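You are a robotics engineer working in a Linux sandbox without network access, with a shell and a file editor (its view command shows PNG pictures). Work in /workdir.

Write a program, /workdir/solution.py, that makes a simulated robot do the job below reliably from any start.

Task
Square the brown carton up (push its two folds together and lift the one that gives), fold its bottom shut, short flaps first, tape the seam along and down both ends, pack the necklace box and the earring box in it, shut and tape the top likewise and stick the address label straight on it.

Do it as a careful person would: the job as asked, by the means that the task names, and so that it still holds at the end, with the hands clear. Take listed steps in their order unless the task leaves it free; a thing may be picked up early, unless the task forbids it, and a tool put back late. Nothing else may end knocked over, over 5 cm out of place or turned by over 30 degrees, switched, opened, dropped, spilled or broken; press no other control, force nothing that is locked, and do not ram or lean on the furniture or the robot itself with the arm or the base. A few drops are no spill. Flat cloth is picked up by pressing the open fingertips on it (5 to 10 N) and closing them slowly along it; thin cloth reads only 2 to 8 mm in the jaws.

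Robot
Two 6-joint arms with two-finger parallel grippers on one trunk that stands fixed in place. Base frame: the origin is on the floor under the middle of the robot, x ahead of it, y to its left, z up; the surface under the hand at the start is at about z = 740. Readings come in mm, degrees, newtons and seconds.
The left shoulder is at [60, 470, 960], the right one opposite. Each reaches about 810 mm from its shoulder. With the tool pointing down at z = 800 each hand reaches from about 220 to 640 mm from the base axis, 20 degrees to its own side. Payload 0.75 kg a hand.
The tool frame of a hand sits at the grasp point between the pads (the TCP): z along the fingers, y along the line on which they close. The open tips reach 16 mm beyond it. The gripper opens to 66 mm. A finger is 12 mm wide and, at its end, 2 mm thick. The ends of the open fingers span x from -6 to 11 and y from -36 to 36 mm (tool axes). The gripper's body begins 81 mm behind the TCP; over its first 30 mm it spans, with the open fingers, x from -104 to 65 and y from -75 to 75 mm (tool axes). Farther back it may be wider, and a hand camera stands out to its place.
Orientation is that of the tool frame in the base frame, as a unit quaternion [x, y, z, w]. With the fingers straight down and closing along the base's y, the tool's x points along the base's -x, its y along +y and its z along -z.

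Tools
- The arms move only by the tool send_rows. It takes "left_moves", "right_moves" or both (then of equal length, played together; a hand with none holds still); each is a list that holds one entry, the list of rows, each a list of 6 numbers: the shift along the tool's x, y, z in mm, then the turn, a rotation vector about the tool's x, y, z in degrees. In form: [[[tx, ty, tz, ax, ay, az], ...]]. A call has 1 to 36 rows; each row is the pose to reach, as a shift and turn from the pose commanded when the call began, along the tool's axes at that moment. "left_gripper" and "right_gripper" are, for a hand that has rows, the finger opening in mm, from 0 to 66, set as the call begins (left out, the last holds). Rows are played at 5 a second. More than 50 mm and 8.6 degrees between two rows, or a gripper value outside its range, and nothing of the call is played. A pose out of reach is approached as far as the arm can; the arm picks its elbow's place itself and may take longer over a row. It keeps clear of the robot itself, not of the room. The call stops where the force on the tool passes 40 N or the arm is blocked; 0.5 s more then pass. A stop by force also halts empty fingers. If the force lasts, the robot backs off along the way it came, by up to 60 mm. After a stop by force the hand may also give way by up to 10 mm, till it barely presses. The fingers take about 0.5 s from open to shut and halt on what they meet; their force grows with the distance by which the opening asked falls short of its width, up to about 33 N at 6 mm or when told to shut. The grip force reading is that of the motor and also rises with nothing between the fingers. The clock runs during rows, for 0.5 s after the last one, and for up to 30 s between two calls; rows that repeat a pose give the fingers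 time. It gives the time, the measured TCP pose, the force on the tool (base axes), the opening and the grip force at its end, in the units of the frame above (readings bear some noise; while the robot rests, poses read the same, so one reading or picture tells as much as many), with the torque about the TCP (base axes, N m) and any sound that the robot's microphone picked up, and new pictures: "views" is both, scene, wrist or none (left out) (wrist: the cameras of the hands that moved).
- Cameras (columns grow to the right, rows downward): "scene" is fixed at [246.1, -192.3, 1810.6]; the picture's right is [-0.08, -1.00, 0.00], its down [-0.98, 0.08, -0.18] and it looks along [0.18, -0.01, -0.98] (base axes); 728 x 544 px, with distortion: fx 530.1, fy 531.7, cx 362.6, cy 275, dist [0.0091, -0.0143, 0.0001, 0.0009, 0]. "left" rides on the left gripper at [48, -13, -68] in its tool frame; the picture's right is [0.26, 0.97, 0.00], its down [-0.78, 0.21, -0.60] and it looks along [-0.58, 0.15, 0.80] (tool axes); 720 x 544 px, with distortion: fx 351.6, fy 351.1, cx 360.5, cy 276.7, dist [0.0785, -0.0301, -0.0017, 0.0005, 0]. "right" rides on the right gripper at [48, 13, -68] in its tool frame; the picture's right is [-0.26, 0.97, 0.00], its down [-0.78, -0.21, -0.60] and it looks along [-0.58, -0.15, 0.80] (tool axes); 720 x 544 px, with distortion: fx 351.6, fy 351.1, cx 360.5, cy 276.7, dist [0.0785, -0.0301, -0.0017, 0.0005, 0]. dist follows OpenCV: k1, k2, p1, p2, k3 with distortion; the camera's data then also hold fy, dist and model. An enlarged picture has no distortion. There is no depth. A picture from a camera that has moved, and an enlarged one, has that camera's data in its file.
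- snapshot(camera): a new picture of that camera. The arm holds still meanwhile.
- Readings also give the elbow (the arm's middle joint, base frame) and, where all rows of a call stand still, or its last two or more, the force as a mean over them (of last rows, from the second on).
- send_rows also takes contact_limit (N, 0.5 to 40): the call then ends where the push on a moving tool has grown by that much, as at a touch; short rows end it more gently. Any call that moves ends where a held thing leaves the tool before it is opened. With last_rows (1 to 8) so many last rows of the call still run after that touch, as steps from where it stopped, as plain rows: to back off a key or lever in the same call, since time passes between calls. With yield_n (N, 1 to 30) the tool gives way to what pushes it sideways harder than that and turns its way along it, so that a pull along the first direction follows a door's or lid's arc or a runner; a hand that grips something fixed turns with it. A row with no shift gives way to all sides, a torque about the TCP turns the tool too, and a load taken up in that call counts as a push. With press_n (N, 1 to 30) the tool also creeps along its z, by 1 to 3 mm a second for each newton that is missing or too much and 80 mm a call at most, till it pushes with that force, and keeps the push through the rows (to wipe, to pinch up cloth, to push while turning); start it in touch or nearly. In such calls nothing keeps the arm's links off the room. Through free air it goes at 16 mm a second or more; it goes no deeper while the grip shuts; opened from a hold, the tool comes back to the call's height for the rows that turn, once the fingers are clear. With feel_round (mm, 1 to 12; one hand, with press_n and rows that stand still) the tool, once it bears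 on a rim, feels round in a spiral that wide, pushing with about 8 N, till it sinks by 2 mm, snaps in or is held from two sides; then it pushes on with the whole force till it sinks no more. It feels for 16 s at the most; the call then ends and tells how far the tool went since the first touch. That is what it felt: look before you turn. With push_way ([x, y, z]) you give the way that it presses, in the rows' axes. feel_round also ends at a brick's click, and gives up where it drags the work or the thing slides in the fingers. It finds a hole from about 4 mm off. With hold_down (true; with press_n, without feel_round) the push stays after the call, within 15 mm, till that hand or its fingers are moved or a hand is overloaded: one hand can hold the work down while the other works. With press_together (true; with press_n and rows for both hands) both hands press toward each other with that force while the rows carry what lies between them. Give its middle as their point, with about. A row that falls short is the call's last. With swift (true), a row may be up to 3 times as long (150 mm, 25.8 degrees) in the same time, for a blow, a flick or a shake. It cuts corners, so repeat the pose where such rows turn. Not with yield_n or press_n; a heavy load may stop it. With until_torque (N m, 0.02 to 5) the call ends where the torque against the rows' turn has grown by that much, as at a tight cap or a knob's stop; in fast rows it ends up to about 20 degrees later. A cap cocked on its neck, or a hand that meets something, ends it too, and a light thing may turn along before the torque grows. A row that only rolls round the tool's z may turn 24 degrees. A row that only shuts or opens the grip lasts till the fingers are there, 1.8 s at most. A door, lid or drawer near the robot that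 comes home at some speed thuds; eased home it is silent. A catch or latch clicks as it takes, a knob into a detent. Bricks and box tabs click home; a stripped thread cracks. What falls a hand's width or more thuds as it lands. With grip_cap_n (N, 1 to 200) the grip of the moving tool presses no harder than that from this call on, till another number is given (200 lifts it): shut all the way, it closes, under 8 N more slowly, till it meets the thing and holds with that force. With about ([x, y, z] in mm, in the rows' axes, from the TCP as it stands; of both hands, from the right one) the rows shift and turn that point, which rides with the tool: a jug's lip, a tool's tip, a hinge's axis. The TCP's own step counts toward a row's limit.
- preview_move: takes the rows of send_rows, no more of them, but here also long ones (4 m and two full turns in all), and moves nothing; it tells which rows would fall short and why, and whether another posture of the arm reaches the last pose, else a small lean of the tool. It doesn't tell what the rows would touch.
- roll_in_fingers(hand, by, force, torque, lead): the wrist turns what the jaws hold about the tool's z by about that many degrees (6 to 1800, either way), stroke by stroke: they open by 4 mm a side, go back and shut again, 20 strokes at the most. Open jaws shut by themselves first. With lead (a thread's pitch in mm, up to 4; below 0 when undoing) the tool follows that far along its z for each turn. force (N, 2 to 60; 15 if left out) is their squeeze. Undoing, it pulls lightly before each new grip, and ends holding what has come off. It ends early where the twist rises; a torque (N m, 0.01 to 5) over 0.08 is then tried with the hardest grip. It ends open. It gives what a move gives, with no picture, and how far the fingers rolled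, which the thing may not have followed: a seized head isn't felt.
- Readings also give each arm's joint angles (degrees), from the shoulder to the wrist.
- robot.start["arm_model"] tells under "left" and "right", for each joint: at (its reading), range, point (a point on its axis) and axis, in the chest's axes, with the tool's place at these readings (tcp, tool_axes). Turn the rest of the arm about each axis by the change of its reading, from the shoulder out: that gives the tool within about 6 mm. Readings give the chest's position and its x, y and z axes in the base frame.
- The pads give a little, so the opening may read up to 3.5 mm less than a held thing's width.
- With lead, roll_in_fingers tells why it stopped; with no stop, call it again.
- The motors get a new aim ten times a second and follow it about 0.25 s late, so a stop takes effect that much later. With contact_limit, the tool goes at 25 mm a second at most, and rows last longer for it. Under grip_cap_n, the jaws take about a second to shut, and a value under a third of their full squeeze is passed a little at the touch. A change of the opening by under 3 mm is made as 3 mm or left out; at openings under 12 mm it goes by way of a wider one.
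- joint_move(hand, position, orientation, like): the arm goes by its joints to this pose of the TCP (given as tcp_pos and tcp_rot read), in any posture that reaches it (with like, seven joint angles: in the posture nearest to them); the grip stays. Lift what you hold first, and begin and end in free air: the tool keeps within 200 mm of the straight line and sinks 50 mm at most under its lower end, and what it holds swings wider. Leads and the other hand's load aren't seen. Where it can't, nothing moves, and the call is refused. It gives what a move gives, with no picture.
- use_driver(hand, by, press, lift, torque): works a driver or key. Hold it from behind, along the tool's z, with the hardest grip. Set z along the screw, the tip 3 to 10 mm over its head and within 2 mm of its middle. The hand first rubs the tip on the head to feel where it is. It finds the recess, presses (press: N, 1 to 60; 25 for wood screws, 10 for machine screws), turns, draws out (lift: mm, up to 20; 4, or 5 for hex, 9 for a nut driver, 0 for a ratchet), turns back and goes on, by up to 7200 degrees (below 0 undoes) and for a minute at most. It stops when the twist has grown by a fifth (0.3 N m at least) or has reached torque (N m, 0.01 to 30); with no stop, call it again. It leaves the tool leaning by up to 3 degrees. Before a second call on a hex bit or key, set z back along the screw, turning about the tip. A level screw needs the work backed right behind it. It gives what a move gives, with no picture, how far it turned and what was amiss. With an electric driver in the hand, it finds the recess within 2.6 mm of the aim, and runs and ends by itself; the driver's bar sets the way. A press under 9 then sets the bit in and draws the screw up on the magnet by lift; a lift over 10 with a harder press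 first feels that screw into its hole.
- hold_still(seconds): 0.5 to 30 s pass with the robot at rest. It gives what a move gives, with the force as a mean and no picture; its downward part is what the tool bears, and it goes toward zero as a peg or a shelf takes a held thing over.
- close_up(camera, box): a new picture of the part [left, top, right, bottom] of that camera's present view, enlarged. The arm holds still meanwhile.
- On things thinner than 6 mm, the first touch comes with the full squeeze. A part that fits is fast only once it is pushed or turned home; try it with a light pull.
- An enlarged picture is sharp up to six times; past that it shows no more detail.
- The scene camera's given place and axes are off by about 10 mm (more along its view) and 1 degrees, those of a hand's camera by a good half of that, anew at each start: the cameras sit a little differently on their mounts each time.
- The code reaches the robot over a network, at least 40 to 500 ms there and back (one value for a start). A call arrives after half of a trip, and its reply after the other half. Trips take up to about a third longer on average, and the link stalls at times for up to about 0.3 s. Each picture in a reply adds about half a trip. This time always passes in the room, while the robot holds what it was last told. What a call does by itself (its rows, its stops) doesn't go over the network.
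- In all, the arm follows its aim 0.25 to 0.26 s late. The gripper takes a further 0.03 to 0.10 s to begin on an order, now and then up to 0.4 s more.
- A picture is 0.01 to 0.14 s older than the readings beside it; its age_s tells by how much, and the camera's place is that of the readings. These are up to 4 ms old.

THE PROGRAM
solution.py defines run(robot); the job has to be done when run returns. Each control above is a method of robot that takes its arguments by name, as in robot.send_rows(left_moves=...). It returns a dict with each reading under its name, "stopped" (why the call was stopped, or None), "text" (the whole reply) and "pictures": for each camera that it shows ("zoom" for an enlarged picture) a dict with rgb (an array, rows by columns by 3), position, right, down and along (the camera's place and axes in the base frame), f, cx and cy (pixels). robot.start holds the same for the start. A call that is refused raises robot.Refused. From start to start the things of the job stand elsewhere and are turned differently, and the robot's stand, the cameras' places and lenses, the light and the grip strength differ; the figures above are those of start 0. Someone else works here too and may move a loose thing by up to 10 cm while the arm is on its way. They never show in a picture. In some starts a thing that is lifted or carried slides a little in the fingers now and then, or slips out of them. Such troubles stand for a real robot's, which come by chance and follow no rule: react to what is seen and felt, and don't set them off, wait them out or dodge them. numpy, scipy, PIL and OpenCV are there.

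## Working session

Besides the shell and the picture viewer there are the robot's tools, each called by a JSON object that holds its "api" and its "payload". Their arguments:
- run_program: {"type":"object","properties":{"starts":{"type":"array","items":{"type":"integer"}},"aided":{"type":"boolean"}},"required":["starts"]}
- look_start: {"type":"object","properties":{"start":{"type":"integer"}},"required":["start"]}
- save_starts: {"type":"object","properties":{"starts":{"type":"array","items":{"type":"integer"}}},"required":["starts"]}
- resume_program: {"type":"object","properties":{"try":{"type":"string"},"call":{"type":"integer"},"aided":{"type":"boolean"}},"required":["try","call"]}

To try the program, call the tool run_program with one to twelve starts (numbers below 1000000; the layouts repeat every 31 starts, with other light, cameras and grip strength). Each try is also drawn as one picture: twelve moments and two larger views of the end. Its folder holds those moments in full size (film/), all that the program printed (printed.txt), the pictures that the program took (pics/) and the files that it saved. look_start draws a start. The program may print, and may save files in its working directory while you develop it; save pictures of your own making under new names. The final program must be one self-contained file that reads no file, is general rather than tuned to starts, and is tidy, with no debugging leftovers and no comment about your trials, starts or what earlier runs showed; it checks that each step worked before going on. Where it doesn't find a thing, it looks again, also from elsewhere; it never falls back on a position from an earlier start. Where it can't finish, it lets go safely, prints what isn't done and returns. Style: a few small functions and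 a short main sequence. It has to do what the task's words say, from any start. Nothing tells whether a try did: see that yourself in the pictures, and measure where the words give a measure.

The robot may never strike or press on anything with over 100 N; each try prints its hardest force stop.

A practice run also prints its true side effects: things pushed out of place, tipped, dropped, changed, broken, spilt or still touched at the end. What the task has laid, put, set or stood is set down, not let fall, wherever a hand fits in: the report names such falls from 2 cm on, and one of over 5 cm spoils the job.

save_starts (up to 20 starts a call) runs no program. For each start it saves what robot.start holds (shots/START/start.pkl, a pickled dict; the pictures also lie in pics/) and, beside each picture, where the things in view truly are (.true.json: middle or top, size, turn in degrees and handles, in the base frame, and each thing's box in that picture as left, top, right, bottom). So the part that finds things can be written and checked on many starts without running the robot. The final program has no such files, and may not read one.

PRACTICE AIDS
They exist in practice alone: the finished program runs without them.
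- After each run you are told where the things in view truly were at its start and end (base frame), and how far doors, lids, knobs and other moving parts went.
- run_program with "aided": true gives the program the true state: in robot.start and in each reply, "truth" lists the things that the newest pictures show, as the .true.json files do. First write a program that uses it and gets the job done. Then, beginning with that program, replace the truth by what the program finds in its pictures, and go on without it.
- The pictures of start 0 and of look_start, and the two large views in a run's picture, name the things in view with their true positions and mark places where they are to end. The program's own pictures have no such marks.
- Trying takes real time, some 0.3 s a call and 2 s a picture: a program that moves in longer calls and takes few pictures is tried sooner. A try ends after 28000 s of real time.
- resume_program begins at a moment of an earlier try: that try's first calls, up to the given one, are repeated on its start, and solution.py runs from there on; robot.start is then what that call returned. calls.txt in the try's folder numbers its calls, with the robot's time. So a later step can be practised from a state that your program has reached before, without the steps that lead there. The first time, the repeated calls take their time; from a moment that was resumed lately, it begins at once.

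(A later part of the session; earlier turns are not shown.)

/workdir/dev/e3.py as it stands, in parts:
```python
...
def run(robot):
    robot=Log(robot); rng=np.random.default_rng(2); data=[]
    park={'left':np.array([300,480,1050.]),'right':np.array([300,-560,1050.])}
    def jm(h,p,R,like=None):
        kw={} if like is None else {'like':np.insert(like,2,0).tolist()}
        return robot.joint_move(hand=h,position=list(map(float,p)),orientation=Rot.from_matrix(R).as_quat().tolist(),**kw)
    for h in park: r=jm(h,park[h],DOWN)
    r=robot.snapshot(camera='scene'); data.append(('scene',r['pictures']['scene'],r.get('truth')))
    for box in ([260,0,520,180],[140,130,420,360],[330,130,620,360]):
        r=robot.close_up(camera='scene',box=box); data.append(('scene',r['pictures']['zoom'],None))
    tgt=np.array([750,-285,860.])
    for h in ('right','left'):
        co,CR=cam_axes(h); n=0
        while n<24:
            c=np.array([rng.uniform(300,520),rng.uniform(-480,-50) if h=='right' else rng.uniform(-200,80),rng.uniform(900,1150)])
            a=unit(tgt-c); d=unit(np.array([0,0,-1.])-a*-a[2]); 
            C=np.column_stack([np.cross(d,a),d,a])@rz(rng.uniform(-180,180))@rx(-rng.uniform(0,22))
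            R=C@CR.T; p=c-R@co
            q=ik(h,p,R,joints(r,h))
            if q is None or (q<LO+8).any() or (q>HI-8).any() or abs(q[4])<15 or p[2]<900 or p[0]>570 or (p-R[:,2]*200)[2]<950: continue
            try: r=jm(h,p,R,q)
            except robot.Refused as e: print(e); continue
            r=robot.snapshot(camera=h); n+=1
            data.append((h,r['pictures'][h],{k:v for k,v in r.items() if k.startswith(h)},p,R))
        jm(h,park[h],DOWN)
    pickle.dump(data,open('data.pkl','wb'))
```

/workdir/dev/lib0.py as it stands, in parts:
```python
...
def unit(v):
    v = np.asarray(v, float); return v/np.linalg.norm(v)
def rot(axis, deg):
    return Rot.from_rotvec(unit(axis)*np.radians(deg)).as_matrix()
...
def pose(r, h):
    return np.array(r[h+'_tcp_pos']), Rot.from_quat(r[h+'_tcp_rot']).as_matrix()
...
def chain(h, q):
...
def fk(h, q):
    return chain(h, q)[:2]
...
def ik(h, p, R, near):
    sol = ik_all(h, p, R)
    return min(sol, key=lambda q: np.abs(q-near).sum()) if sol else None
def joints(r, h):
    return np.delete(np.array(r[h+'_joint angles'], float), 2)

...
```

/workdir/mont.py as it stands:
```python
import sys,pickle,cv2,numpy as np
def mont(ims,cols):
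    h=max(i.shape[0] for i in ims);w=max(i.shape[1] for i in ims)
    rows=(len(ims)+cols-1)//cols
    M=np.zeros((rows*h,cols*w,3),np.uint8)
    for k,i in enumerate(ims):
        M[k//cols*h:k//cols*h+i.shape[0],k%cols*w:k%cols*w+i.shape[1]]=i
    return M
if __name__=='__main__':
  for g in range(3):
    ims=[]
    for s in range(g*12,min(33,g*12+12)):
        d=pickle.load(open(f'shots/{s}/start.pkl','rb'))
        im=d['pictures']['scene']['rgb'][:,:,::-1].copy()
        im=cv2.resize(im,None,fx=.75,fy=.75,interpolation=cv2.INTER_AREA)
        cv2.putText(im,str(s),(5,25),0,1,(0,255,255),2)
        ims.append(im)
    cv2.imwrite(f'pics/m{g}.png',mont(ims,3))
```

{"api": "run_program", "payload": {"starts": [0], "aided": true}}

```text
start 0: the program crashed; ended at 6 s after 6 calls; force stops 0; side effects: none; picture: runs/006_start0/film.png
truly, at the start (base frame, mm): brown carton middle [374.0, -156.0, 742.0], turned -81.0 degrees; necklace box middle [393.0, 24.0, 755.0], turned 120.0 degrees; brown carton inside top [330.0, -163.0, 818.0], turned -81.0 degrees; earring box middle [369.0, 173.0, 757.0], turned 145.0 degrees; address label middle [564.0, 72.0, 815.0], turned -60.0 degrees; brown carton left bottom flap middle [285.0, -140.0, 748.0], turned to 0.0 degrees (shut 90.0, open 0.0); brown carton left wall middle [369.0, -126.0, 748.0], turned to 2.0 degrees (shut 90.0, open 0.0); brown carton front bottom flap middle [286.0, -170.0, 742.0], turned to 0.0 degrees (shut 90.0, open 0.0); brown carton left top flap middle [453.0, -113.0, 748.0], turned to 0.0 degrees (shut 90.0, open 0.0); brown carton front top flap middle [461.0, -142.0, 742.0], turned to 0.0 degrees (shut 90.0, open 0.0); brown carton back bottom flap middle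 [310.0, -318.0, 751.0], turned to 0.0 degrees (shut 90.0, open 0.0); brown carton back wall middle [398.0, -304.0, 751.0], turned to 178.0 degrees (shut 90.0, open 0.0); brown carton back top flap middle [485.0, -290.0, 751.0], turned to 0.0 degrees (shut 90.0, open 0.0); label feeder middle [597.0, 91.0, 777.0], turned -60.0 degrees; duster middle [386.0, 402.0, 760.0], its own corners [[372.0, 421.0, 741.0], [335.0, 330.0, 746.0], [440.0, 340.0, 741.0], [442.0, 512.0, 741.0]], 18% lying open
truly, at the end (base frame, mm): brown carton middle [374.0, -156.0, 742.0], turned -81.0 degrees; necklace box middle [393.0, 24.0, 755.0], turned 120.0 degrees; brown carton inside top [330.0, -163.0, 818.0], turned -81.0 degrees; earring box middle [369.0, 173.0, 757.0], turned 145.0 degrees; address label middle [564.0, 72.0, 815.0], turned -60.0 degrees; wax pot middle [275.0, 555.0, 765.0], turned -90.0 degrees; duster middle [386.0, 402.0, 760.0], its own corners [[372.0, 421.0, 741.0], [335.0, 330.0, 746.0], [440.0, 340.0, 741.0], [442.0, 512.0, 741.0]], 18% lying open; silver dip jar middle [435.0, 550.0, 770.0], turned -90.0 degrees; red tape gun middle [435.0, -491.0, 769.0], turned -8.0 degrees; polish bottle middle [445.0, 640.0, 781.0], turned -90.0 degrees; brown carton right bottom flap middle [319.0, -347.0, 744.0], turned to -0.0 degrees (shut 90.0, open 0.0); brown carton back bottom flap middle [310.0, -318.0, 751.0], turned to 0.0 degrees (shut 90.0, open 0.0); brown carton right wall middle [402.0, -334.0, 744.0], turned to 2.0 degrees (shut 90.0, open 0.0); brown carton back wall middle [398.0, -304.0, 751.0], turned to 178.0 degrees (shut 90.0, open 0.0); care kit leaflet middle [664.0, 585.0, 873.0], turned -90.0 degrees; brown carton back top flap middle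 [485.0, -290.0, 751.0], turned to 0.0 degrees (shut 90.0, open 0.0)
truly, parts that move: brown carton left bottom flap turns from 90 (shut) to 0 (open) degrees: 0 at the start, 0 to 0 on the way, 0 at the end; brown carton left wall turns from 90 (shut) to 0 (open) degrees: 2 at the start, 2 to 2 on the way, 2 at the end; brown carton front bottom flap turns from 90 (shut) to 0 (open) degrees: 0 at the start, 0 to 0 on the way, 0 at the end; brown carton left top flap turns from 90 (shut) to 0 (open) degrees: 0 at the start, 0 to 0 on the way, 0 at the end; brown carton front top flap turns from 90 (shut) to 0 (open) degrees: 0 at the start, 0 to 0 on the way, 0 at the end; brown carton back bottom flap turns from 90 (shut) to 0 (open) degrees: 0 at the start, 0 to 0 on the way, 0 at the end; brown carton back wall turns from 90 (shut) to 0 (open) degrees: 178 at the start, 178 to 178 on the way, 178 at the end; brown carton back top flap turns from 90 (shut) to 0 (open) degrees: 0 at the start, 0 to 0 on the way, 0 at the end
Traceback (most recent call last):
  File "solution.py", line 98, in run
    q=ik(h,p,R,joints(r,h))
               ~~~~~~^^^^^
  File "solution.py", line 63, in joints
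    return np.delete(np.array(r[h+'_joint angles'], float), 2)
                              ~^^^^^^^^^^^^^^^^^^^
KeyError: 'right_joint angles'
```

```bash
cd /workdir; python3 - <<'E'
s=open('dev/e3.py').read()
s=s.replace("r=robot.snapshot(camera='scene'); data.append(('scene',r['pictures']['scene'],r.get('truth')))","s=robot.snapshot(camera='scene'); data.append(('scene',s['pictures']['scene'],s.get('truth')))")
s=s.replace("r=robot.close_up(camera='scene',box=box); data.append(('scene',r['pictures']['zoom'],None))","s=robot.close_up(camera='scene',box=box); data.append(('scene',s['pictures']['zoom'],None))")
s=s.replace("r=robot.snapshot(camera=h); n+=1","r=robot.hold_still(seconds=0.5); s=robot.snapshot(camera=h); n+=1").replace("data.append((h,r['pictures'][h]","data.append((h,s['pictures'][h]")
open('dev/e3.py','w').write(s)
E
cat dev/lib0.py dev/e3.py > solution.py
```

```text
(no output)
```

{"api": "run_program", "payload": {"starts": [0,31], "aided": true}}

```text
start 0: the program ran to its end; ended at 214 s after 152 calls; force stops 0; side effects: none; picture: runs/007_start0/film.png
truly, at the start (base frame, mm): brown carton middle [374.0, -156.0, 742.0], turned -81.0 degrees; necklace box middle [393.0, 24.0, 755.0], turned 120.0 degrees; brown carton inside top [330.0, -163.0, 818.0], turned -81.0 degrees; earring box middle [369.0, 173.0, 757.0], turned 145.0 degrees; address label middle [564.0, 72.0, 815.0], turned -60.0 degrees; brown carton left bottom flap middle [285.0, -140.0, 748.0], turned to 0.0 degrees (shut 90.0, open 0.0); brown carton left wall middle [369.0, -126.0, 748.0], turned to 2.0 degrees (shut 90.0, open 0.0); brown carton front bottom flap middle [286.0, -170.0, 742.0], turned to 0.0 degrees (shut 90.0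, open 0.0); brown carton left top flap middle [453.0, -113.0, 748.0], turned to 0.0 degrees (shut 90.0, open 0.0); brown carton front top flap middle [461.0, -142.0, 742.0], turned to 0.0 degrees (shut 90.0, open 0.0); brown carton back bottom flap middle [310.0, -318.0, 751.0], turned to 0.0 degrees (shut 90.0, open 0.0); brown carton back wall middle [398.0, -304.0, 751.0], turned to 178.0 degrees (shut 90.0, open 0.0); brown carton back top flap middle [485.0, -290.0, 751.0], turned to 0.0 degrees (shut 90.0, open 0.0); label feeder middle [597.0, 91.0, 777.0], turned -60.0 degrees; duster middle [386.0, 402.0, 760.0], its own corners [[372.0, 421.0, 741.0], [335.0, 330.0, 746.0], [440.0, 340.0, 741.0], [442.0, 512.0, 741.0]], 18% lying open
truly, at the end (base frame, mm): necklace box middle [393.0, 24.0, 755.0], turned 120.0 degrees; brown carton inside top [330.0, -163.0, 818.0], turned -81.0 degrees; earring box middle [369.0, 173.0, 757.0], turned 145.0 degrees; address label middle [564.0, 72.0, 815.0], turned -60.0 degrees; wax pot middle [275.0, 555.0, 765.0], turned -90.0 degrees; duster middle [386.0, 402.0, 760.0], its own corners [[372.0, 421.0, 741.0], [335.0, 330.0, 746.0], [440.0, 340.0, 741.0], [442.0, 512.0, 741.0]], 18% lying open; silver dip jar middle [435.0, 550.0, 770.0], turned -90.0 degrees; red tape gun middle [435.0, -491.0, 769.0], turned -8.0 degrees; brown carton right bottom flap middle [319.0, -347.0, 744.0], turned to -0.0 degrees (shut 90.0, open 0.0); brown carton back bottom flap middle [310.0, -318.0, 751.0], turned to 0.0 degrees (shut 90.0, open 0.0); brown carton right wall middle [402.0, -334.0, 744.0], turned to 2.0 degrees (shut 90.0, open 0.0); brown carton back wall middle [398.0, -304.0, 751.0], turned to 178.0 degrees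 (shut 90.0, open 0.0); care kit leaflet middle [664.0, 585.0, 873.0], turned -90.0 degrees; brown carton back top flap middle [485.0, -290.0, 751.0], turned to 0.0 degrees (shut 90.0, open 0.0)
truly, parts that move: brown carton left bottom flap turns from 90 (shut) to 0 (open) degrees: 0 at the start, 0 to 0 on the way, 0 at the end; brown carton left wall turns from 90 (shut) to 0 (open) degrees: 2 at the start, 2 to 2 on the way, 2 at the end; brown carton front bottom flap turns from 90 (shut) to 0 (open) degrees: 0 at the start, 0 to 0 on the way, 0 at the end; brown carton left top flap turns from 90 (shut) to 0 (open) degrees: 0 at the start, 0 to 0 on the way, 0 at the end; brown carton front top flap turns from 90 (shut) to 0 (open) degrees: 0 at the start, 0 to 0 on the way, 0 at the end; brown carton back bottom flap turns from 90 (shut) to 0 (open) degrees: 0 at the start, 0 to 0 on the way, 0 at the end; brown carton back wall turns from 90 (shut) to 0 (open) degrees: 178 at the start, 178 to 178 on the way, 178 at the end; brown carton back top flap turns from 90 (shut) to 0 (open) degrees: 0 at the start, 0 to 0 on the way, 0 at the end

start 31: the program ran to its end; ended at 187 s after 152 calls; force stops 0; side effects: none; picture: runs/007_start31/film.png
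truly, at the start (base frame, mm): brown carton middle [374.0, -156.0, 742.0], turned -81.0 degrees; necklace box middle [393.0, 24.0, 755.0], turned 120.0 degrees; brown carton inside top [330.0, -163.0, 818.0], turned -81.0 degrees; earring box middle [369.0, 174.0, 757.0], turned 145.0 degrees; address label middle [564.0, 72.0, 815.0], turned -60.0 degrees; brown carton left wall middle [369.0, -126.0, 748.0], turned to 2.0 degrees (shut 90.0, open 0.0); brown carton back wall middle [398.0, -304.0, 751.0], turned to 178.0 degrees (shut 90.0, open 0.0); brown carton left bottom flap middle [285.0, -140.0, 748.0], turned to 0.0 degrees (shut 90.0, open 0.0); brown carton front bottom flap middle [286.0, -170.0, 742.0], turned to 0.0 degrees (shut 90.0, open 0.0); brown carton left top flap middle [453.0, -113.0, 748.0], turned to 0.0 degrees (shut 90.0, open 0.0); brown carton front top flap middle [461.0, -142.0, 742.0], turned to 0.0 degrees (shut 90.0, open 0.0); brown carton back bottom flap middle [310.0, -318.0, 751.0], turned to 0.0 degrees (shut 90.0, open 0.0); brown carton back top flap middle [485.0, -290.0, 751.0], turned to 0.0 degrees (shut 90.0, open 0.0); label feeder middle [597.0, 92.0, 777.0], turned -60.0 degrees; red tape gun middle [436.0, -491.0, 769.0], turned -8.0 degrees; duster middle [386.0, 402.0, 760.0], its own corners [[372.0, 421.0, 741.0], [334.0, 330.0, 746.0], [440.0, 341.0, 741.0], [441.0, 512.0, 741.0]], 18% lying open
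truly, at the end (base frame, mm): necklace box middle [393.0, 24.0, 755.0], turned 120.0 degrees; brown carton inside top [330.0, -163.0, 818.0], turned -81.0 degrees; earring box middle [369.0, 174.0, 757.0], turned 145.0 degrees; address label middle [564.0, 72.0, 815.0], turned -60.0 degrees; duster middle [386.0, 402.0, 760.0], its own corners [[372.0, 421.0, 741.0], [334.0, 330.0, 746.0], [440.0, 341.0, 741.0], [441.0, 512.0, 741.0]], 18% lying open; silver dip jar middle [435.0, 550.0, 770.0], turned -90.0 degrees; red tape gun middle [436.0, -491.0, 769.0], turned -8.0 degrees; brown carton right bottom flap middle [319.0, -347.0, 744.0], turned to -0.0 degrees (shut 90.0, open 0.0); brown carton back bottom flap middle [310.0, -318.0, 751.0], turned to 0.0 degrees (shut 90.0, open 0.0); brown carton right wall middle [403.0, -334.0, 744.0], turned to 2.0 degrees (shut 90.0, open 0.0); brown carton back wall middle [398.0, -304.0, 751.0], turned to 178.0 degrees (shut 90.0, open 0.0); care kit leaflet middle [663.0, 585.0, 873.0], turned -90.0 degrees; brown carton back top flap middle [485.0, -290.0, 751.0], turned to 0.0 degrees (shut 90.0, open 0.0)
truly, parts that move: brown carton left wall turns from 90 (shut) to 0 (open) degrees: 2 at the start, 2 to 2 on the way, 2 at the end; brown carton back wall turns from 90 (shut) to 0 (open) degrees: 178 at the start, 178 to 178 on the way, 178 at the end; brown carton left bottom flap turns from 90 (shut) to 0 (open) degrees: 0 at the start, 0 to 0 on the way, 0 at the end; brown carton front bottom flap turns from 90 (shut) to 0 (open) degrees: 0 at the start, 0 to 0 on the way, 0 at the end; brown carton left top flap turns from 90 (shut) to 0 (open) degrees: 0 at the start, 0 to 0 on the way, 0 at the end;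 brown carton front top flap turns from 90 (shut) to 0 (open) degrees: 0 at the start, 0 to 0 on the way, 0 at the end; brown carton back bottom flap turns from 90 (shut) to 0 (open) degrees: 0 at the start, 0 to 0 on the way, 0 at the end; brown carton back top flap turns from 90 (shut) to 0 (open) degrees: 0 at the start, 0 to 0 on the way, 0 at the end
```

```bash
cd /workdir; python3 - <<'E'
import pickle,cv2,numpy as np
from mont import mont
d=pickle.load(open('runs/007_start0/data.pkl','rb'))
print([t for t in d[0][2] if 'leaflet' in t['name'] or 'gun' in t['name']])
ims=[cv2.resize(x[1]['rgb'][:,:,::-1],(364,272),interpolation=cv2.INTER_AREA) for x in d[:4]+d[4:10]+d[28:34]]
cv2.imwrite('pics/a.png',mont(ims,4)); print(cv2.__version__)
E
```

```text
[{'name': 'red tape gun', 'centre': [435.0, -491.0, 769.0], 'size': [307.0, 125.0, 58.0], 'yaw': -8.0, 'tilt': 0, 'foot_top_z': [740.0, 798.0], 'handles': [[340.0, -496.0, 769.0]]}, {'name': 'care kit leaflet', 'centre': [664.0, 585.0, 873.0], 'size': [420.0, 193.0, 265.0], 'yaw': -90.0, 'tilt': 0, 'foot_top_z': [740.0, 1005.0]}]
4.12.0
```

View /workdir/pics/a.png

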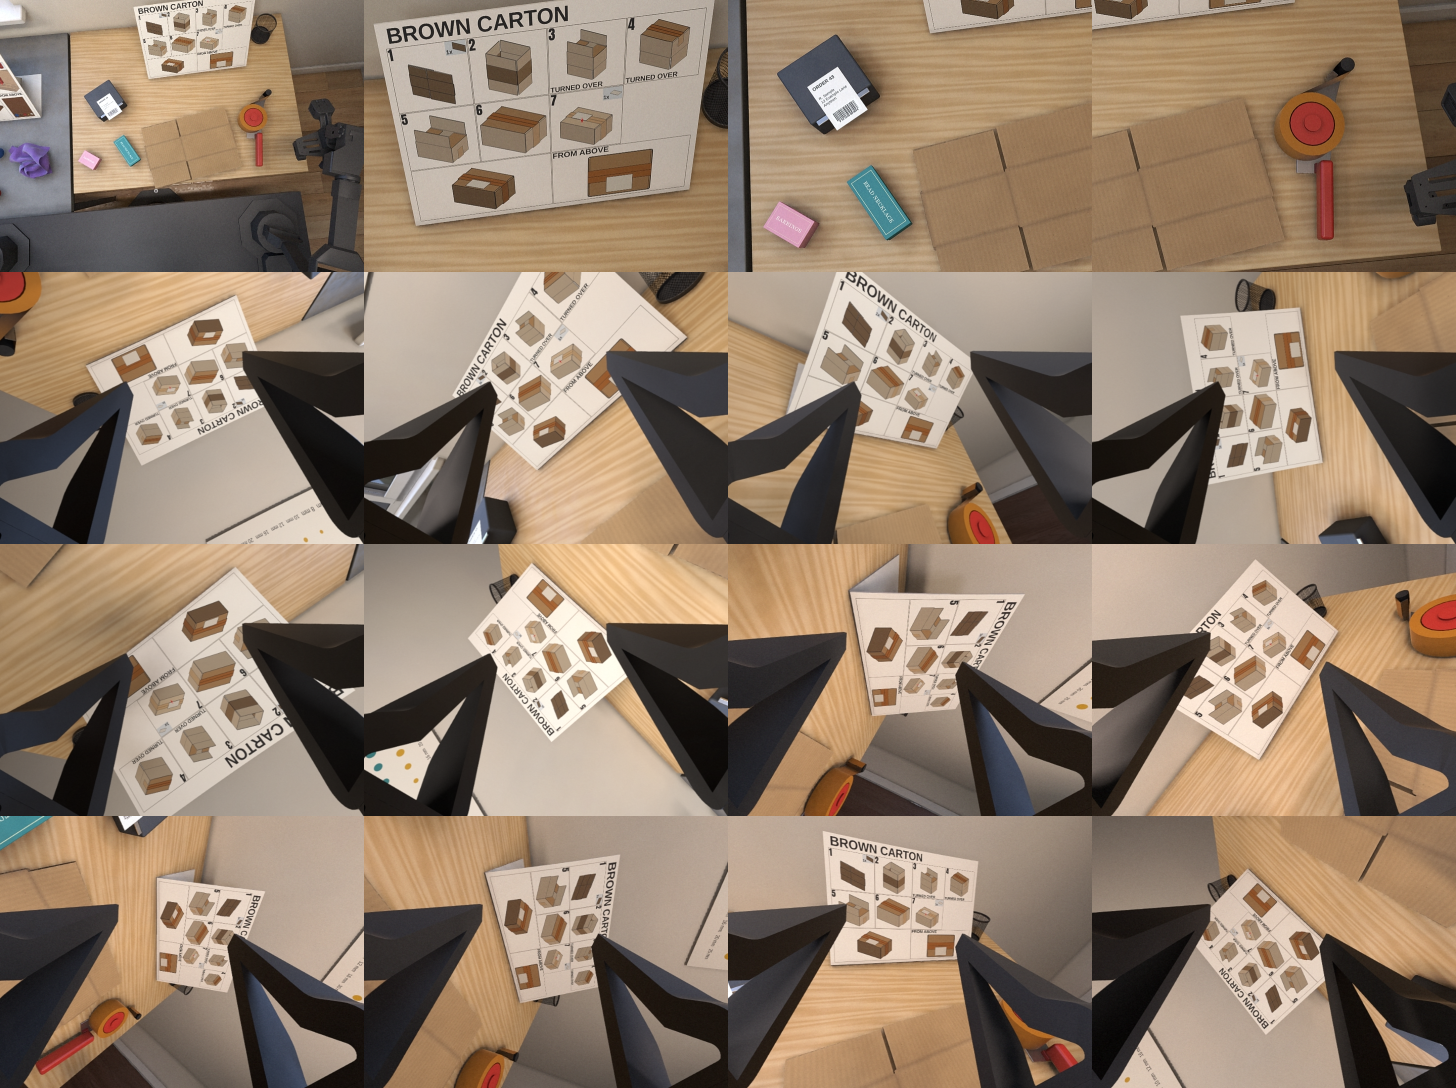

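```bash
cd /workdir; cat > dev/vis0.py <<'E'
def cam_of(pic):
    return np.array(pic['position'],float), np.column_stack([pic['right'],pic['down'],pic['along']])
def intr(pic):
    K=np.array([[pic['f'],0,pic['cx']],[0,pic.get('fy',pic['f']),pic['cy']],[0,0,1.]])
    return K,np.array(pic.get('dist',np.zeros(5)),float)
def ortho(C):
    u,_,v=np.linalg.svd(C); return u@v
def proj(pic,P,cam=None):
    c,C=cam or cam_of(pic); K,d=intr(pic)
    X=(np.asarray(P,float)-c)@C; x=X[...,0]/X[...,2]; y=X[...,1]/X[...,2]; r2=x*x+y*y
    g=1+d[0]*r2+d[1]*r2*r2+d[4]*r2**3
    xd=x*g+2*d[2]*x*y+d[3]*(r2+2*x*x); yd=y*g+d[2]*(r2+2*y*y)+2*d[3]*x*y
    out=np.stack([xd*K[0,0]+K[0,2],yd*K[1,1]+K[1,2]],-1)
    out[(X[...,2]<1)|(r2>2.5)]=-1e4
    return out
def rays(pic,uv,cam=None):
    c,C=cam or cam_of(pic); K,d=intr(pic)
    n=cv2.undistortPoints(np.asarray(uv,float).reshape(-1,1,2),K,d).reshape(-1,2)
    return np.column_stack([n,np.ones(len(n))])@C.T
def onplane(pic,uv,z,cam=None):
    c,C=cam or cam_of(pic); r=rays(pic,uv,cam); return c+r*((z-c[2])/r[:,2])[:,None]
E
cat > dev/cal1.py <<'E'
exec(open('dev/lib0.py').read());exec(open('dev/vis0.py').read())
from scipy.optimize import least_squares
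d=pickle.load(open('runs/007_start0/data.pkl','rb'))
pic=d[1][1]; im=pic['rgb']
hsv=cv2.cvtColor(im,cv2.COLOR_RGB2HSV)
c0=np.array([[20,48],[697,-30],[651,377],[104,450.]])
# refine edges
g=cv2.GaussianBlur(im[:,:,2].astype(np.float32),(0,0),0.8)
from scipy.ndimage import map_coordinates as mc
L=[]
for i in range(4):
    a,b=c0[i],c0[(i+1)%4]; t=unit(b-a); n=np.array([t[1],-t[0]]); pts=[]
    for s in np.linspace(.05,.95,60):
        p=a+(b-a)*s
        if p[1]<8: continue
        o=np.arange(-7,7,.1); v=mc(g,[p[1]+n[1]*o,p[0]+n[0]*o],order=1); k=np.argmin(np.gradient(v)); pts.append(p+n*o[k])
    vx,vy,x,y=cv2.fitLine(np.float32(pts),cv2.DIST_HUBER,0,.01,.01).ravel(); L.append(np.cross([x,y,1],[x+vx,y+vy,1]))
c=np.array([np.cross(L[i-1],L[i]) for i in range(4)]); c=c[:,:2]/c[:,2:]; print(c)
K,D=intr(pic)
for H in (290,294,297,300,303):
    obj=np.array([[0,0,0],[420,0,0],[420,H,0],[0,H,0.]])
    ok,rv,tv=cv2.solvePnP(obj,c,K,D); e=cv2.projectPoints(obj,rv,tv,K,D)[0].reshape(-1,2)-c
    cc,C=cam_of(pic); W=(obj@cv2.Rodrigues(rv)[0].T+tv.ravel())@C.T+cc
    print(H,np.abs(e).max(),W.ravel())
M=cv2.getPerspectiveTransform(np.float32(c),np.float32([[0,0],[840,0],[840,594],[0,594]]))
cv2.imwrite('dev/leaf.png',cv2.warpPerspective(im[:,:,::-1],M,(840,594),flags=cv2.INTER_CUBIC))
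E
python3 dev/cal1.py
```

```text
[[ 18.4  47.3]
 [706.3 -41.4]
 [650.  377.6]
 [103.2 450.3]]
290 3.5022196407161346 [ 846.   -79.7 1009.2  873.4 -498.8 1006.1  716.8 -507.2  762.1  689.5  -88.2  765.2]
294 2.2666293122700836 [ 846.5  -79.3 1008.6  872.4 -498.5 1007.8  718.3 -507.6  757.6  692.4  -88.4  758.3]
297 1.3520060955019062 [ 846.7  -79.  1008.3  871.7 -498.3 1009.1  719.5 -507.9  754.2  694.5  -88.6  753.4]
300 0.44921881275138276 [ 846.8  -78.8 1008.1  870.9 -498.1 1010.4  720.6 -508.1  750.9  696.5  -88.8  748.6]
303 0.5341853985573408 [ 846.9  -78.5 1008.   870.1 -497.9 1011.6  721.8 -508.4  747.6  698.5  -89.   744. ]
```

```bash
cd /workdir; cat > dev/cal2.py <<'E'
exec(open('dev/lib0.py').read());exec(open('dev/vis0.py').read())
from scipy.optimize import least_squares
T=cv2.imread('dev/leaf.png',0); T=cv2.resize(T,(420,301),interpolation=cv2.INTER_AREA)
sift=cv2.SIFT_create(); kt,dt=sift.detectAndCompute(cv2.resize(T,None,fx=2,fy=2),None)
gx,gy=np.meshgrid(np.arange(420)+.5,np.arange(301)+.5)
feat=cv2.goodFeaturesToTrack(T,250,.02,9).reshape(-1,2).astype(int)
def board(tilt=27.5):
    ex=np.array([np.cos(np.radians(-88)),np.sin(np.radians(-88)),0]); back=np.cross([0,0,1],ex)
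    ey=-(back*np.sin(np.radians(tilt))+np.array([0,0,np.cos(np.radians(tilt))]))
    o=np.array([796,-287,740.])-back*96.5-ex*210-ey*301
    return o,np.column_stack([ex,ey,np.cross(ex,ey)])
def solve(pic):
    g=cv2.cvtColor(pic['rgb'],cv2.COLOR_RGB2GRAY); K,D=intr(pic)
    o,B=board(); c,C=cam_of(pic); C=ortho(C)
    cam=((c-o)@B,B.T@C)
    P=np.dstack([gx,gy,0*gx])
    for it in range(3):
        if it==0:
            X,Y=np.meshgrid(np.arange(-200,1040)/2,np.arange(-200,800)/2); uv=proj(pic,np.dstack([X,Y,0*X]),cam).astype(np.float32)
            W=cv2.remap(g,uv[...,0],uv[...,1],cv2.INTER_LINEAR); k,ds=sift.detectAndCompute(W,None)
            m=[a for a,b in cv2.BFMatcher().knnMatch(dt,ds,2) if a.distance<.8*b.distance]
            a=np.array([kt[x.queryIdx].pt for x in m])/2; b=np.array([k[x.trainIdx].pt for x in m])/2-100
            _,inl=cv2.findHomography(a,b,cv2.RANSAC,2.); a=a[inl.ravel()>0]; b=b[inl.ravel()>0]
        else:
            uv=proj(pic,P,cam).astype(np.float32); W=cv2.remap(g,uv[...,0],uv[...,1],cv2.INTER_LINEAR); a=[];b=[]
            Tb=cv2.GaussianBlur(T,(0,0),.9)
            for x,y in feat:
                if min(x,y,419-x,300-y)<16: continue
                s=cv2.matchTemplate(W[y-15:y+16,x-15:x+16],Tb[y-11:y+12,x-11:x+12],cv2.TM_CCOEFF_NORMED); j,i=np.unravel_index(s.argmax(),s.shape)
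                if s[j,i]<.88 or min(i,j)==0 or max(i,j)==8: continue
                sub=lambda l,m,r:.5*(l-r)/(l-2*m+r)
                a.append([x+.5,y+.5]); b.append([x+.5+i-4+sub(*s[j,i-1:i+2]),y+.5+j-4+sub(*s[j-1:j+2,i])])
            a=np.array(a);b=np.array(b)
        A=np.column_stack([a,0*a[:,0]]); uv=proj(pic,np.column_stack([b,0*b[:,0]]),cam)
        f=lambda x:(proj(pic,A,(cam[0]+x[:3],Rot.from_rotvec(x[3:]/300).as_matrix()@cam[1]))-uv).ravel()
        s=least_squares(f,np.zeros(6),loss='soft_l1',f_scale=.4); x=s.x; cam=(cam[0]+x[:3],Rot.from_rotvec(x[3:]/300).as_matrix()@cam[1])
    return cam,A,uv,np.sqrt(np.median(s.fun**2))
if __name__=='__main__':
  for run in ('007_start0','007_start31'):
    d=pickle.load(open(f'runs/{run}/data.pkl','rb')); out=[]; o,B=board()
    for x in d[4:]:
        try: cam,A,uv,e=solve(x[1])
        except Exception as ex: print('fail',ex); continue
        c,C=cam_of(x[1]); C=ortho(C); p,R=pose(x[2],x[0]); ct=o+B@cam[0]; Ct=B@cam[1]
        pt=ct+Ct@C.T@(p-c)
        if run=='007_start0' and len(out)%2==0: print(x[0],len(A),'%.2f'%e,'cam',ct-c,'tcp',pt-p,'rot(tool)',np.degrees(R.T@Rot.from_matrix(Ct@C.T).as_rotvec()),joints(x[2],x[0]).round())
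        pic={k:v for k,v in x[1].items() if k!='rgb'}
        out.append(dict(h=x[0],pic=pic,r=x[2],cmd=x[3:],cam=(ct,Ct),A=A,uv=uv,e=e))
    pickle.dump(out,open(f'runs/{run}/pnp.pkl','wb'))
E
python3 dev/cal2.py
```

```text
right 166 0.04 cam [-19.   -5.4 -16.5] tcp [-18.2  -3.  -14.3] rot(tool) [ 0.3 -0.6 -3.8] [ 12. -16. 114.  15.  46.   7.]
right 162 0.05 cam [-17.4   7.  -17.4] tcp [-16.6   2.8 -11.5] rot(tool) [-4.2  1.1 -2.2] [  60.   34.   85.  -95.   75. -110.]
right 137 0.04 cam [-16.1  -5.6  -9. ] tcp [-14.2  -4.2  -6.7] rot(tool) [ 0.5 -0.9 -3.7] [15. 20. 76. 16. 60. 26.]
right 162 0.04 cam [-12.9   3.3  -7.5] tcp [-12.2   2.3  -6.2] rot(tool) [ 2.7  0.7 -1.8] [ 46.  15.  95. -50.  71.  15.]
right 161 0.04 cam [-16.1   4.2  -5.5] tcp [-15.7   2.6  -5.3] rot(tool) [ 1.7  1.4 -1.5] [ 38.  20.  70. -39.  82. -24.]
fail too many indices for array: array is 1-dimensional, but 2 were indexed
right 156 0.04 cam [-19.9   3.4 -14.6] tcp [-15.6   2.8  -9.9] rot(tool) [-0.5  3.7 -4.4] [ -7.  19. 129. 134.  62.   3.]
right 175 0.04 cam [-16.2  -5.6 -15.5] tcp [-16.2  -2.3 -13. ] rot(tool) [-0.4 -0.4 -4.1] [-14.  -5. 104.  37.  77. -35.]
right 150 0.03 cam [-14.5   9.5 -22.6] tcp [-15.    9.2 -23.7] rot(tool) [ 1.3 -0.1 -3.1] [  43.   -9.  158.   52.  -58. -162.]
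right 172 0.03 cam [-20.2   2.  -22.3] tcp [-16.4   2.  -15.6] rot(tool) [-2.6  2.9 -4.3] [  4. -14. 159. 148.  54. -34.]
right 156 0.04 cam [-19.1  -5.1 -17.9] tcp [-17.9  -4.7 -14.1] rot(tool) [ 0.7 -1.8 -3.5] [ 30. -16. 116. -21.  37.  65.]
right 169 0.03 cam [-17.4   9.2 -15.8] tcp [-14.8   5.6 -12.6] rot(tool) [ 0.8  4.1 -2.2] [ 62.   7. 131. -93.  76. -16.]
right 156 0.04 cam [-19.1   5.8 -18.5] tcp [-15.1   1.8 -13.7] rot(tool) [-2.4  3.7 -2.8] [  58.    0.  138. -105.   63.  -59.]
left 150 0.04 cam [-28.9   1.3 -16.4] tcp [-27.   -0.4 -13.3] rot(tool) [1.2 2.2 1.5] [  63.   52.   44.  -78.   22. -148.]
left 163 0.04 cam [-19.5   1.4 -14.7] tcp [-19.2  -0.1 -11.6] rot(tool) [-2.6 -0.4 -0.4] [ 73.  60.  35. -72.  77. -21.]
left 176 0.03 cam [-22.5   6.4 -18.9] tcp [-21.1   4.8 -14.9] rot(tool) [ 2.  -1.7  1.6] [ 65.  39.  51. -13.  43.  78.]
left 178 0.03 cam [-16.8   6.2 -21.9] tcp [-16.5   6.5 -17.8] rot(tool) [ 1.6 -1.9  1.3] [ 66.  54.  57.  88. -25. -22.]
left 150 0.03 cam [-21.8   4.8 -16.8] tcp [-20.    3.4 -12.7] rot(tool) [1.9 1.6 2.2] [ 48.  34.  95. -18. -34. 136.]
left 119 0.04 cam [-18.9   3.2  -9.1] tcp [-17.6   3.3  -8.7] rot(tool) [-0.7  1.1  1.7] [  48.   38.   82. -164.   18.   12.]
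left 150 0.03 cam [-15.8   6.2 -14.7] tcp [-15.7   4.9 -10.5] rot(tool) [-0.7 -2.8  1. ] [ 60.  50.  40. -25.  53.  21.]
left 167 0.03 cam [-16.    6.1 -19.5] tcp [-16.7   4.5 -15.9] rot(tool) [ 1.1 -2.1  1.3] [ 64.  43.  72. -66.  23.  92.]
left 175 0.03 cam [-20.1   7.4 -15. ] tcp [-17.7   7.2 -11.5] rot(tool) [ 1.1 -1.5  2.5] [36. 37. 56. 55. 48. 24.]
left 170 0.04 cam [-16.4   3.3 -14.9] tcp [-16.9   2.1 -12.4] rot(tool) [-2.2 -0.8  0.4] [ 70.  38.  78. -81.  52.  10.]
left 157 0.03 cam [-25.8   4.3 -10.2] tcp [-22.2   3.4  -7. ] rot(tool) [2.6 0.7 2.1] [44. 39. 52. 28. 28. 96.]
left 163 0.04 cam [-17.1   7.4 -12.6] tcp [-16.3   6.6  -8.7] rot(tool) [-1.3 -2.5  1.6] [ 45.  40.  37.   7.  66. -10.]
```

```bash
cd /workdir; cat > dev/cal3.py <<'E'
exec(open('dev/lib0.py').read());exec(open('dev/vis0.py').read())
from scipy.optimize import least_squares
np.set_printoptions(precision=2)
def grav(h,q):
    p,R,ax,pts=chain(h,q)
    ms=[(0.8,(pts[1]+pts[2])/2,1),(0.3,pts[2]*.7+pts[3]*.3,2),(0.4,pts[2]*.2+pts[3]*.8,3),(0.15,pts[3]+R[:,2]*50,4),(0.55,p-R[:,2]*105-R[:,0]*10,5)]
    return np.array([sum(m*9.81*np.dot(np.cross(x-pts[j],[0,0,-1]),ax[j])/1000 for m,x,l in ms if l>=j) for j in range(6)])
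for run in ('007_start0','007_start31'):
  out=pickle.load(open(f'runs/{run}/pnp.pkl','rb'))
  for o in out:
    h=o['h']; p,R=pose(o['r'],h); q=ik(h,p,R,joints(o['r'],h)); o['q']=q; o['g']=grav(h,q); c,C=cam_of(o['pic']); o['m']=(R.T@(c-p),R.T@ortho(C))
    o['E']=ik(h,*o['cmd'],q)-q
  for mode in ('off','off+flex','off+flex+sign','all'):
    def unpack(x,h): return x[7:][(h=='left')*30:][:30].reshape(5,6)
    def res(x,raw=False):
        r=[]
        for o in out:
            h=o['h']; off,fl,sg,mt,bl=unpack(x,h)
            q=o['q']+off+('flex' in mode or mode=='all')*fl*o['g']+('sign' in mode or mode=='all')*sg*np.tanh(o['g']/np.array([1,.3,.3,.05,.05,.01]))+(mode=='all')*bl*np.tanh((o['E']-[0,-.9,-.4,0,0,0])/.15)
            p,R=fk(h,q); c=p+R@(o['m'][0]+mt[:3]); C=R@Rot.from_rotvec(np.radians(mt[3:])).as_matrix()@o['m'][1]
            W=Rot.from_rotvec(np.radians(x[3:6])).as_matrix(); o0=np.array([770,-287,870])
            ct=W@(o['cam'][0]-o0)*(1+x[6]/100)+o0+x[:3]; Ct=W@o['cam'][1]
            r.append(np.append(ct-c,np.degrees(R.T@Rot.from_matrix(Ct@C.T).as_rotvec())*4))
        if raw: return np.array(r)
        return np.append(np.ravel(r),x*0.05)
    s=least_squares(res,np.zeros(67)); r=res(s.x,True)
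    print(run,mode,'board',s.x[:7],'rms',r[:,:3].std(0),r[:,3:].std(0)/4)
    if mode in('off+flex','all'):
      for h in ('right','left'): print('  ',h,*[f'{n}{v}' for n,v in zip(('off','flex','sgn','mount','bl'),unpack(s.x,h)) if np.abs(v).max()>1e-3])
E
python3 dev/cal3.py
```

```text
007_start0 off board [ 1.84 -7.93  4.16 -0.04  2.38 -0.26  0.05] rms [0.19 0.34 0.32] [0.05 0.05 0.03]
007_start0 off+flex board [ 1.9  -8.13  4.44 -0.05  2.35 -0.27  0.05] rms [0.19 0.33 0.31] [0.04 0.04 0.03]
   right off[-0.44 -0.08  0.08 -0.71  1.88 -1.77] flex[-0.    0.   -0.03 -0.11 -0.13 -0.68] mount[ -0.59  -2.39 -10.36  -0.19  -0.09  -1.01]
   left off[ 0.71  0.23 -0.58 -0.04 -0.81 -3.78] flex[-0.   -0.01  0.    0.06  0.01 -0.05] mount[ 2.94 -0.25 -7.55  0.14  0.03 -3.83]
007_start0 off+flex+sign board [ 1.88 -8.15  4.46 -0.05  2.35 -0.27  0.05] rms [0.2  0.33 0.31] [0.04 0.04 0.03]
007_start0 all board [ 1.79 -8.28  4.42 -0.06  2.36 -0.28  0.05] rms [0.19 0.32 0.29] [0.04 0.04 0.03]
   right off[-0.45  0.1   0.03 -0.72  1.88 -1.69] flex[-0.    0.01 -0.02 -0.09 -0.07 -1.38] sgn[-0.   -0.17  0.04  0.09 -0.02  0.03] mount[ -0.53  -2.45 -10.46  -0.19  -0.09  -1.1 ] bl[-0.02 -0.   -0.    0.1  -0.01  0.01]
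   left off[ 0.72  0.16 -0.29 -0.02 -0.8  -3.53] flex[ 0.   -0.02  0.    0.09 -0.04  0.54] sgn[ 0.    0.16 -0.29 -0.    0.01 -0.03] mount[ 2.96  0.04 -7.38  0.13  0.03 -3.56] bl[ 0.01  0.01 -0.01  0.01 -0.   -0.  ]
007_start31 off board [ 1.93 -8.48  3.4  -0.07  2.46 -0.23  0.16] rms [0.26 0.34 0.34] [0.05 0.04 0.03]
007_start31 off+flex board [ 1.85 -8.57  3.38 -0.07  2.45 -0.24  0.13] rms [0.26 0.34 0.32] [0.05 0.04 0.04]
   right off[-0.41  0.05 -0.03 -0.74  1.86 -2.25] flex[-0.   -0.    0.01 -0.04 -0.13 -1.16] mount[ 6.13  2.57 -7.55 -0.37  0.17 -0.67]
   left off[ 0.72  0.35 -0.67 -0.02 -0.8  -2.3 ] flex[-0.   -0.01  0.01  0.12 -0.01  0.24] mount[-3.03 -2.88  5.49 -0.44  0.19 -1.89]
007_start31 off+flex+sign board [ 1.81 -8.62  3.38 -0.07  2.45 -0.25  0.13] rms [0.26 0.34 0.32] [0.05 0.04 0.04]
007_start31 all board [ 1.75 -8.72  3.33 -0.08  2.46 -0.25  0.12] rms [0.26 0.33 0.3 ] [0.05 0.04 0.04]
   right off[-0.43 -0.23 -0.01 -0.74  1.86 -2.66] flex[ 0.    0.    0.01 -0.03 -0.08 -1.61] sgn[ 0.    0.27 -0.02 -0.02 -0.02  0.02] mount[ 6.06  2.98 -7.64 -0.38  0.17 -0.26] bl[-0.01 -0.01 -0.   -0.02 -0.01 -0.  ]
   left off[ 0.72  0.21 -0.33 -0.   -0.8  -2.31] flex[-0.   -0.02  0.    0.09 -0.07  0.31] sgn[-0.    0.21 -0.33  0.01  0.02 -0.01] mount[-3.06 -2.83  5.61 -0.44  0.19 -1.89] bl[ 0.01  0.01 -0.01  0.01 -0.    0.  ]
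```

```bash
cd /workdir
cat >> dev/cal3.py <<'E'
  def res2(x):
    r=[]
    for o in out:
        h=o['h']; off,mt=x[7:][(h=='left')*12:][:12].reshape(2,6)
        p,R=fk(h,o['q']+off); c=p+R@(o['m'][0]+mt[:3]); C=R@Rot.from_rotvec(np.radians(mt[3:]*[1,1,0])).as_matrix()@o['m'][1]
        W=Rot.from_rotvec(np.radians(x[3:6])).as_matrix(); o0=np.array([770,-287,870])
        ct=W@(o['cam'][0]-o0)*(1+x[6]/100)+o0+x[:3]; Ct=W@o['cam'][1]
        r.append(np.append(ct-c,np.degrees(R.T@Rot.from_matrix(Ct@C.T).as_rotvec())*4))
    return np.append(np.ravel(r),x*.05)
  print('FINAL',least_squares(res2,np.zeros(31)).x[7:].reshape(4,6))
E
sed -i "s/for mode in ('off','off+flex','off+flex+sign','all')/for mode in ()/" dev/cal3.py; python3 dev/cal3.py
cat > dev/id2.py <<'E'
exec(open('dev/lib0.py').read())
from scipy.optimize import least_squares
np.set_printoptions(precision=2)
def feats(h,q):
    p,R,ax,pts=chain(h,q)
    ms=[(0.8,(pts[1]+pts[2])/2,1),(0.3,pts[2]*.7+pts[3]*.3,2),(0.4,pts[2]*.2+pts[3]*.8,3),(0.15,pts[3]+R[:,2]*50,4),(0.55,p-R[:,2]*105-R[:,0]*10,5)]
    return np.array([sum(m*9.81*np.dot(np.cross(x-pts[j],[0,0,-1]),ax[j])/1000 for m,x,l in ms if l>=j) for j in range(6)])
al=[]
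for run in ('005_start0','005_start1'):
  calls,data=pickle.load(open(f'runs/{run}/log.pkl','rb'))
  for hh in ('left','right'):
    prev=None
    for k,(h,c0,c1,n,r) in enumerate([d for d in data if d[0]==hh]):
        q=joints(r,h); p,R=pose(r,h)
        qc=ik(h,*c1,q); qm=ik(h,p,R,q); q0=ik(h,*c0,q)
        pe=c0[0]+(c1[0]-c0[0])*0.9; Re=Slerp([0,1],Rot.from_matrix([c0[1],c1[1]]))(0.9).as_matrix()
        if prev is not None: al.append(dict(k=k%3,D=(qc-ik(h,pe,Re,q))*10/n,E=qc-qm,G=feats(h,qm),mv=qm-prev))
        prev=qm
A={k:np.array([a[k] for a in al]) for k in al[0]}
for j in range(6):
    m=(np.abs(A['mv'][:,j])>1.0)&(A['D'][:,j]*A['mv'][:,j]>0)&(np.abs(A['D'][:,j])>.3)&(np.abs(A['D'][:,j])<4)
    s=np.sign(A['mv'][m,j]); g=A['G'][m,j]; X=np.column_stack([g,s,s*np.abs(g),A['D'][m,j]])
    f=least_squares(lambda x:X@x-A['E'][m,j],np.zeros(4),loss='soft_l1',f_scale=.1); print(j,m.sum(),f.x,'res',f.fun.std().round(2),'g',g.min().round(1),g.max().round(1))
E
python3 dev/id2.py
```

```text
FINAL [[ -0.43  -0.04  -0.01  -0.73   1.88  -2.77]
 [ -0.78  -1.53 -10.35  -0.21  -0.08  -0.  ]
 [  0.7    0.17  -0.55  -0.02  -0.8    0.06]
 [  3.67   3.14  -7.57   0.14   0.03   0.  ]]
FINAL [[-0.41  0.04 -0.03 -0.75  1.87 -2.93]
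 [ 6.    3.23 -7.59 -0.38  0.18  0.  ]
 [ 0.71  0.24 -0.64  0.   -0.8  -0.42]
 [-2.52 -1.43  5.42 -0.44  0.18  0.  ]]
0 159 [ 0.    0.15 -0.    0.06] res 0.12 g 0.0 0.0
1 140 [-0.22  0.49  0.09  0.07] res 0.15 g 1.0 7.4
2 157 [-0.11  0.1   0.09  0.07] res 0.2 g 2.5 3.6
3 171 [-0.67  0.12  0.07  0.06] res 0.12 g -0.4 0.4
4 161 [-0.66  0.19 -0.15  0.06] res 0.18 g -0.4 0.3
5 162 [-1.43  0.12  0.45  0.07] res 0.18 g -0.0 0.0
```

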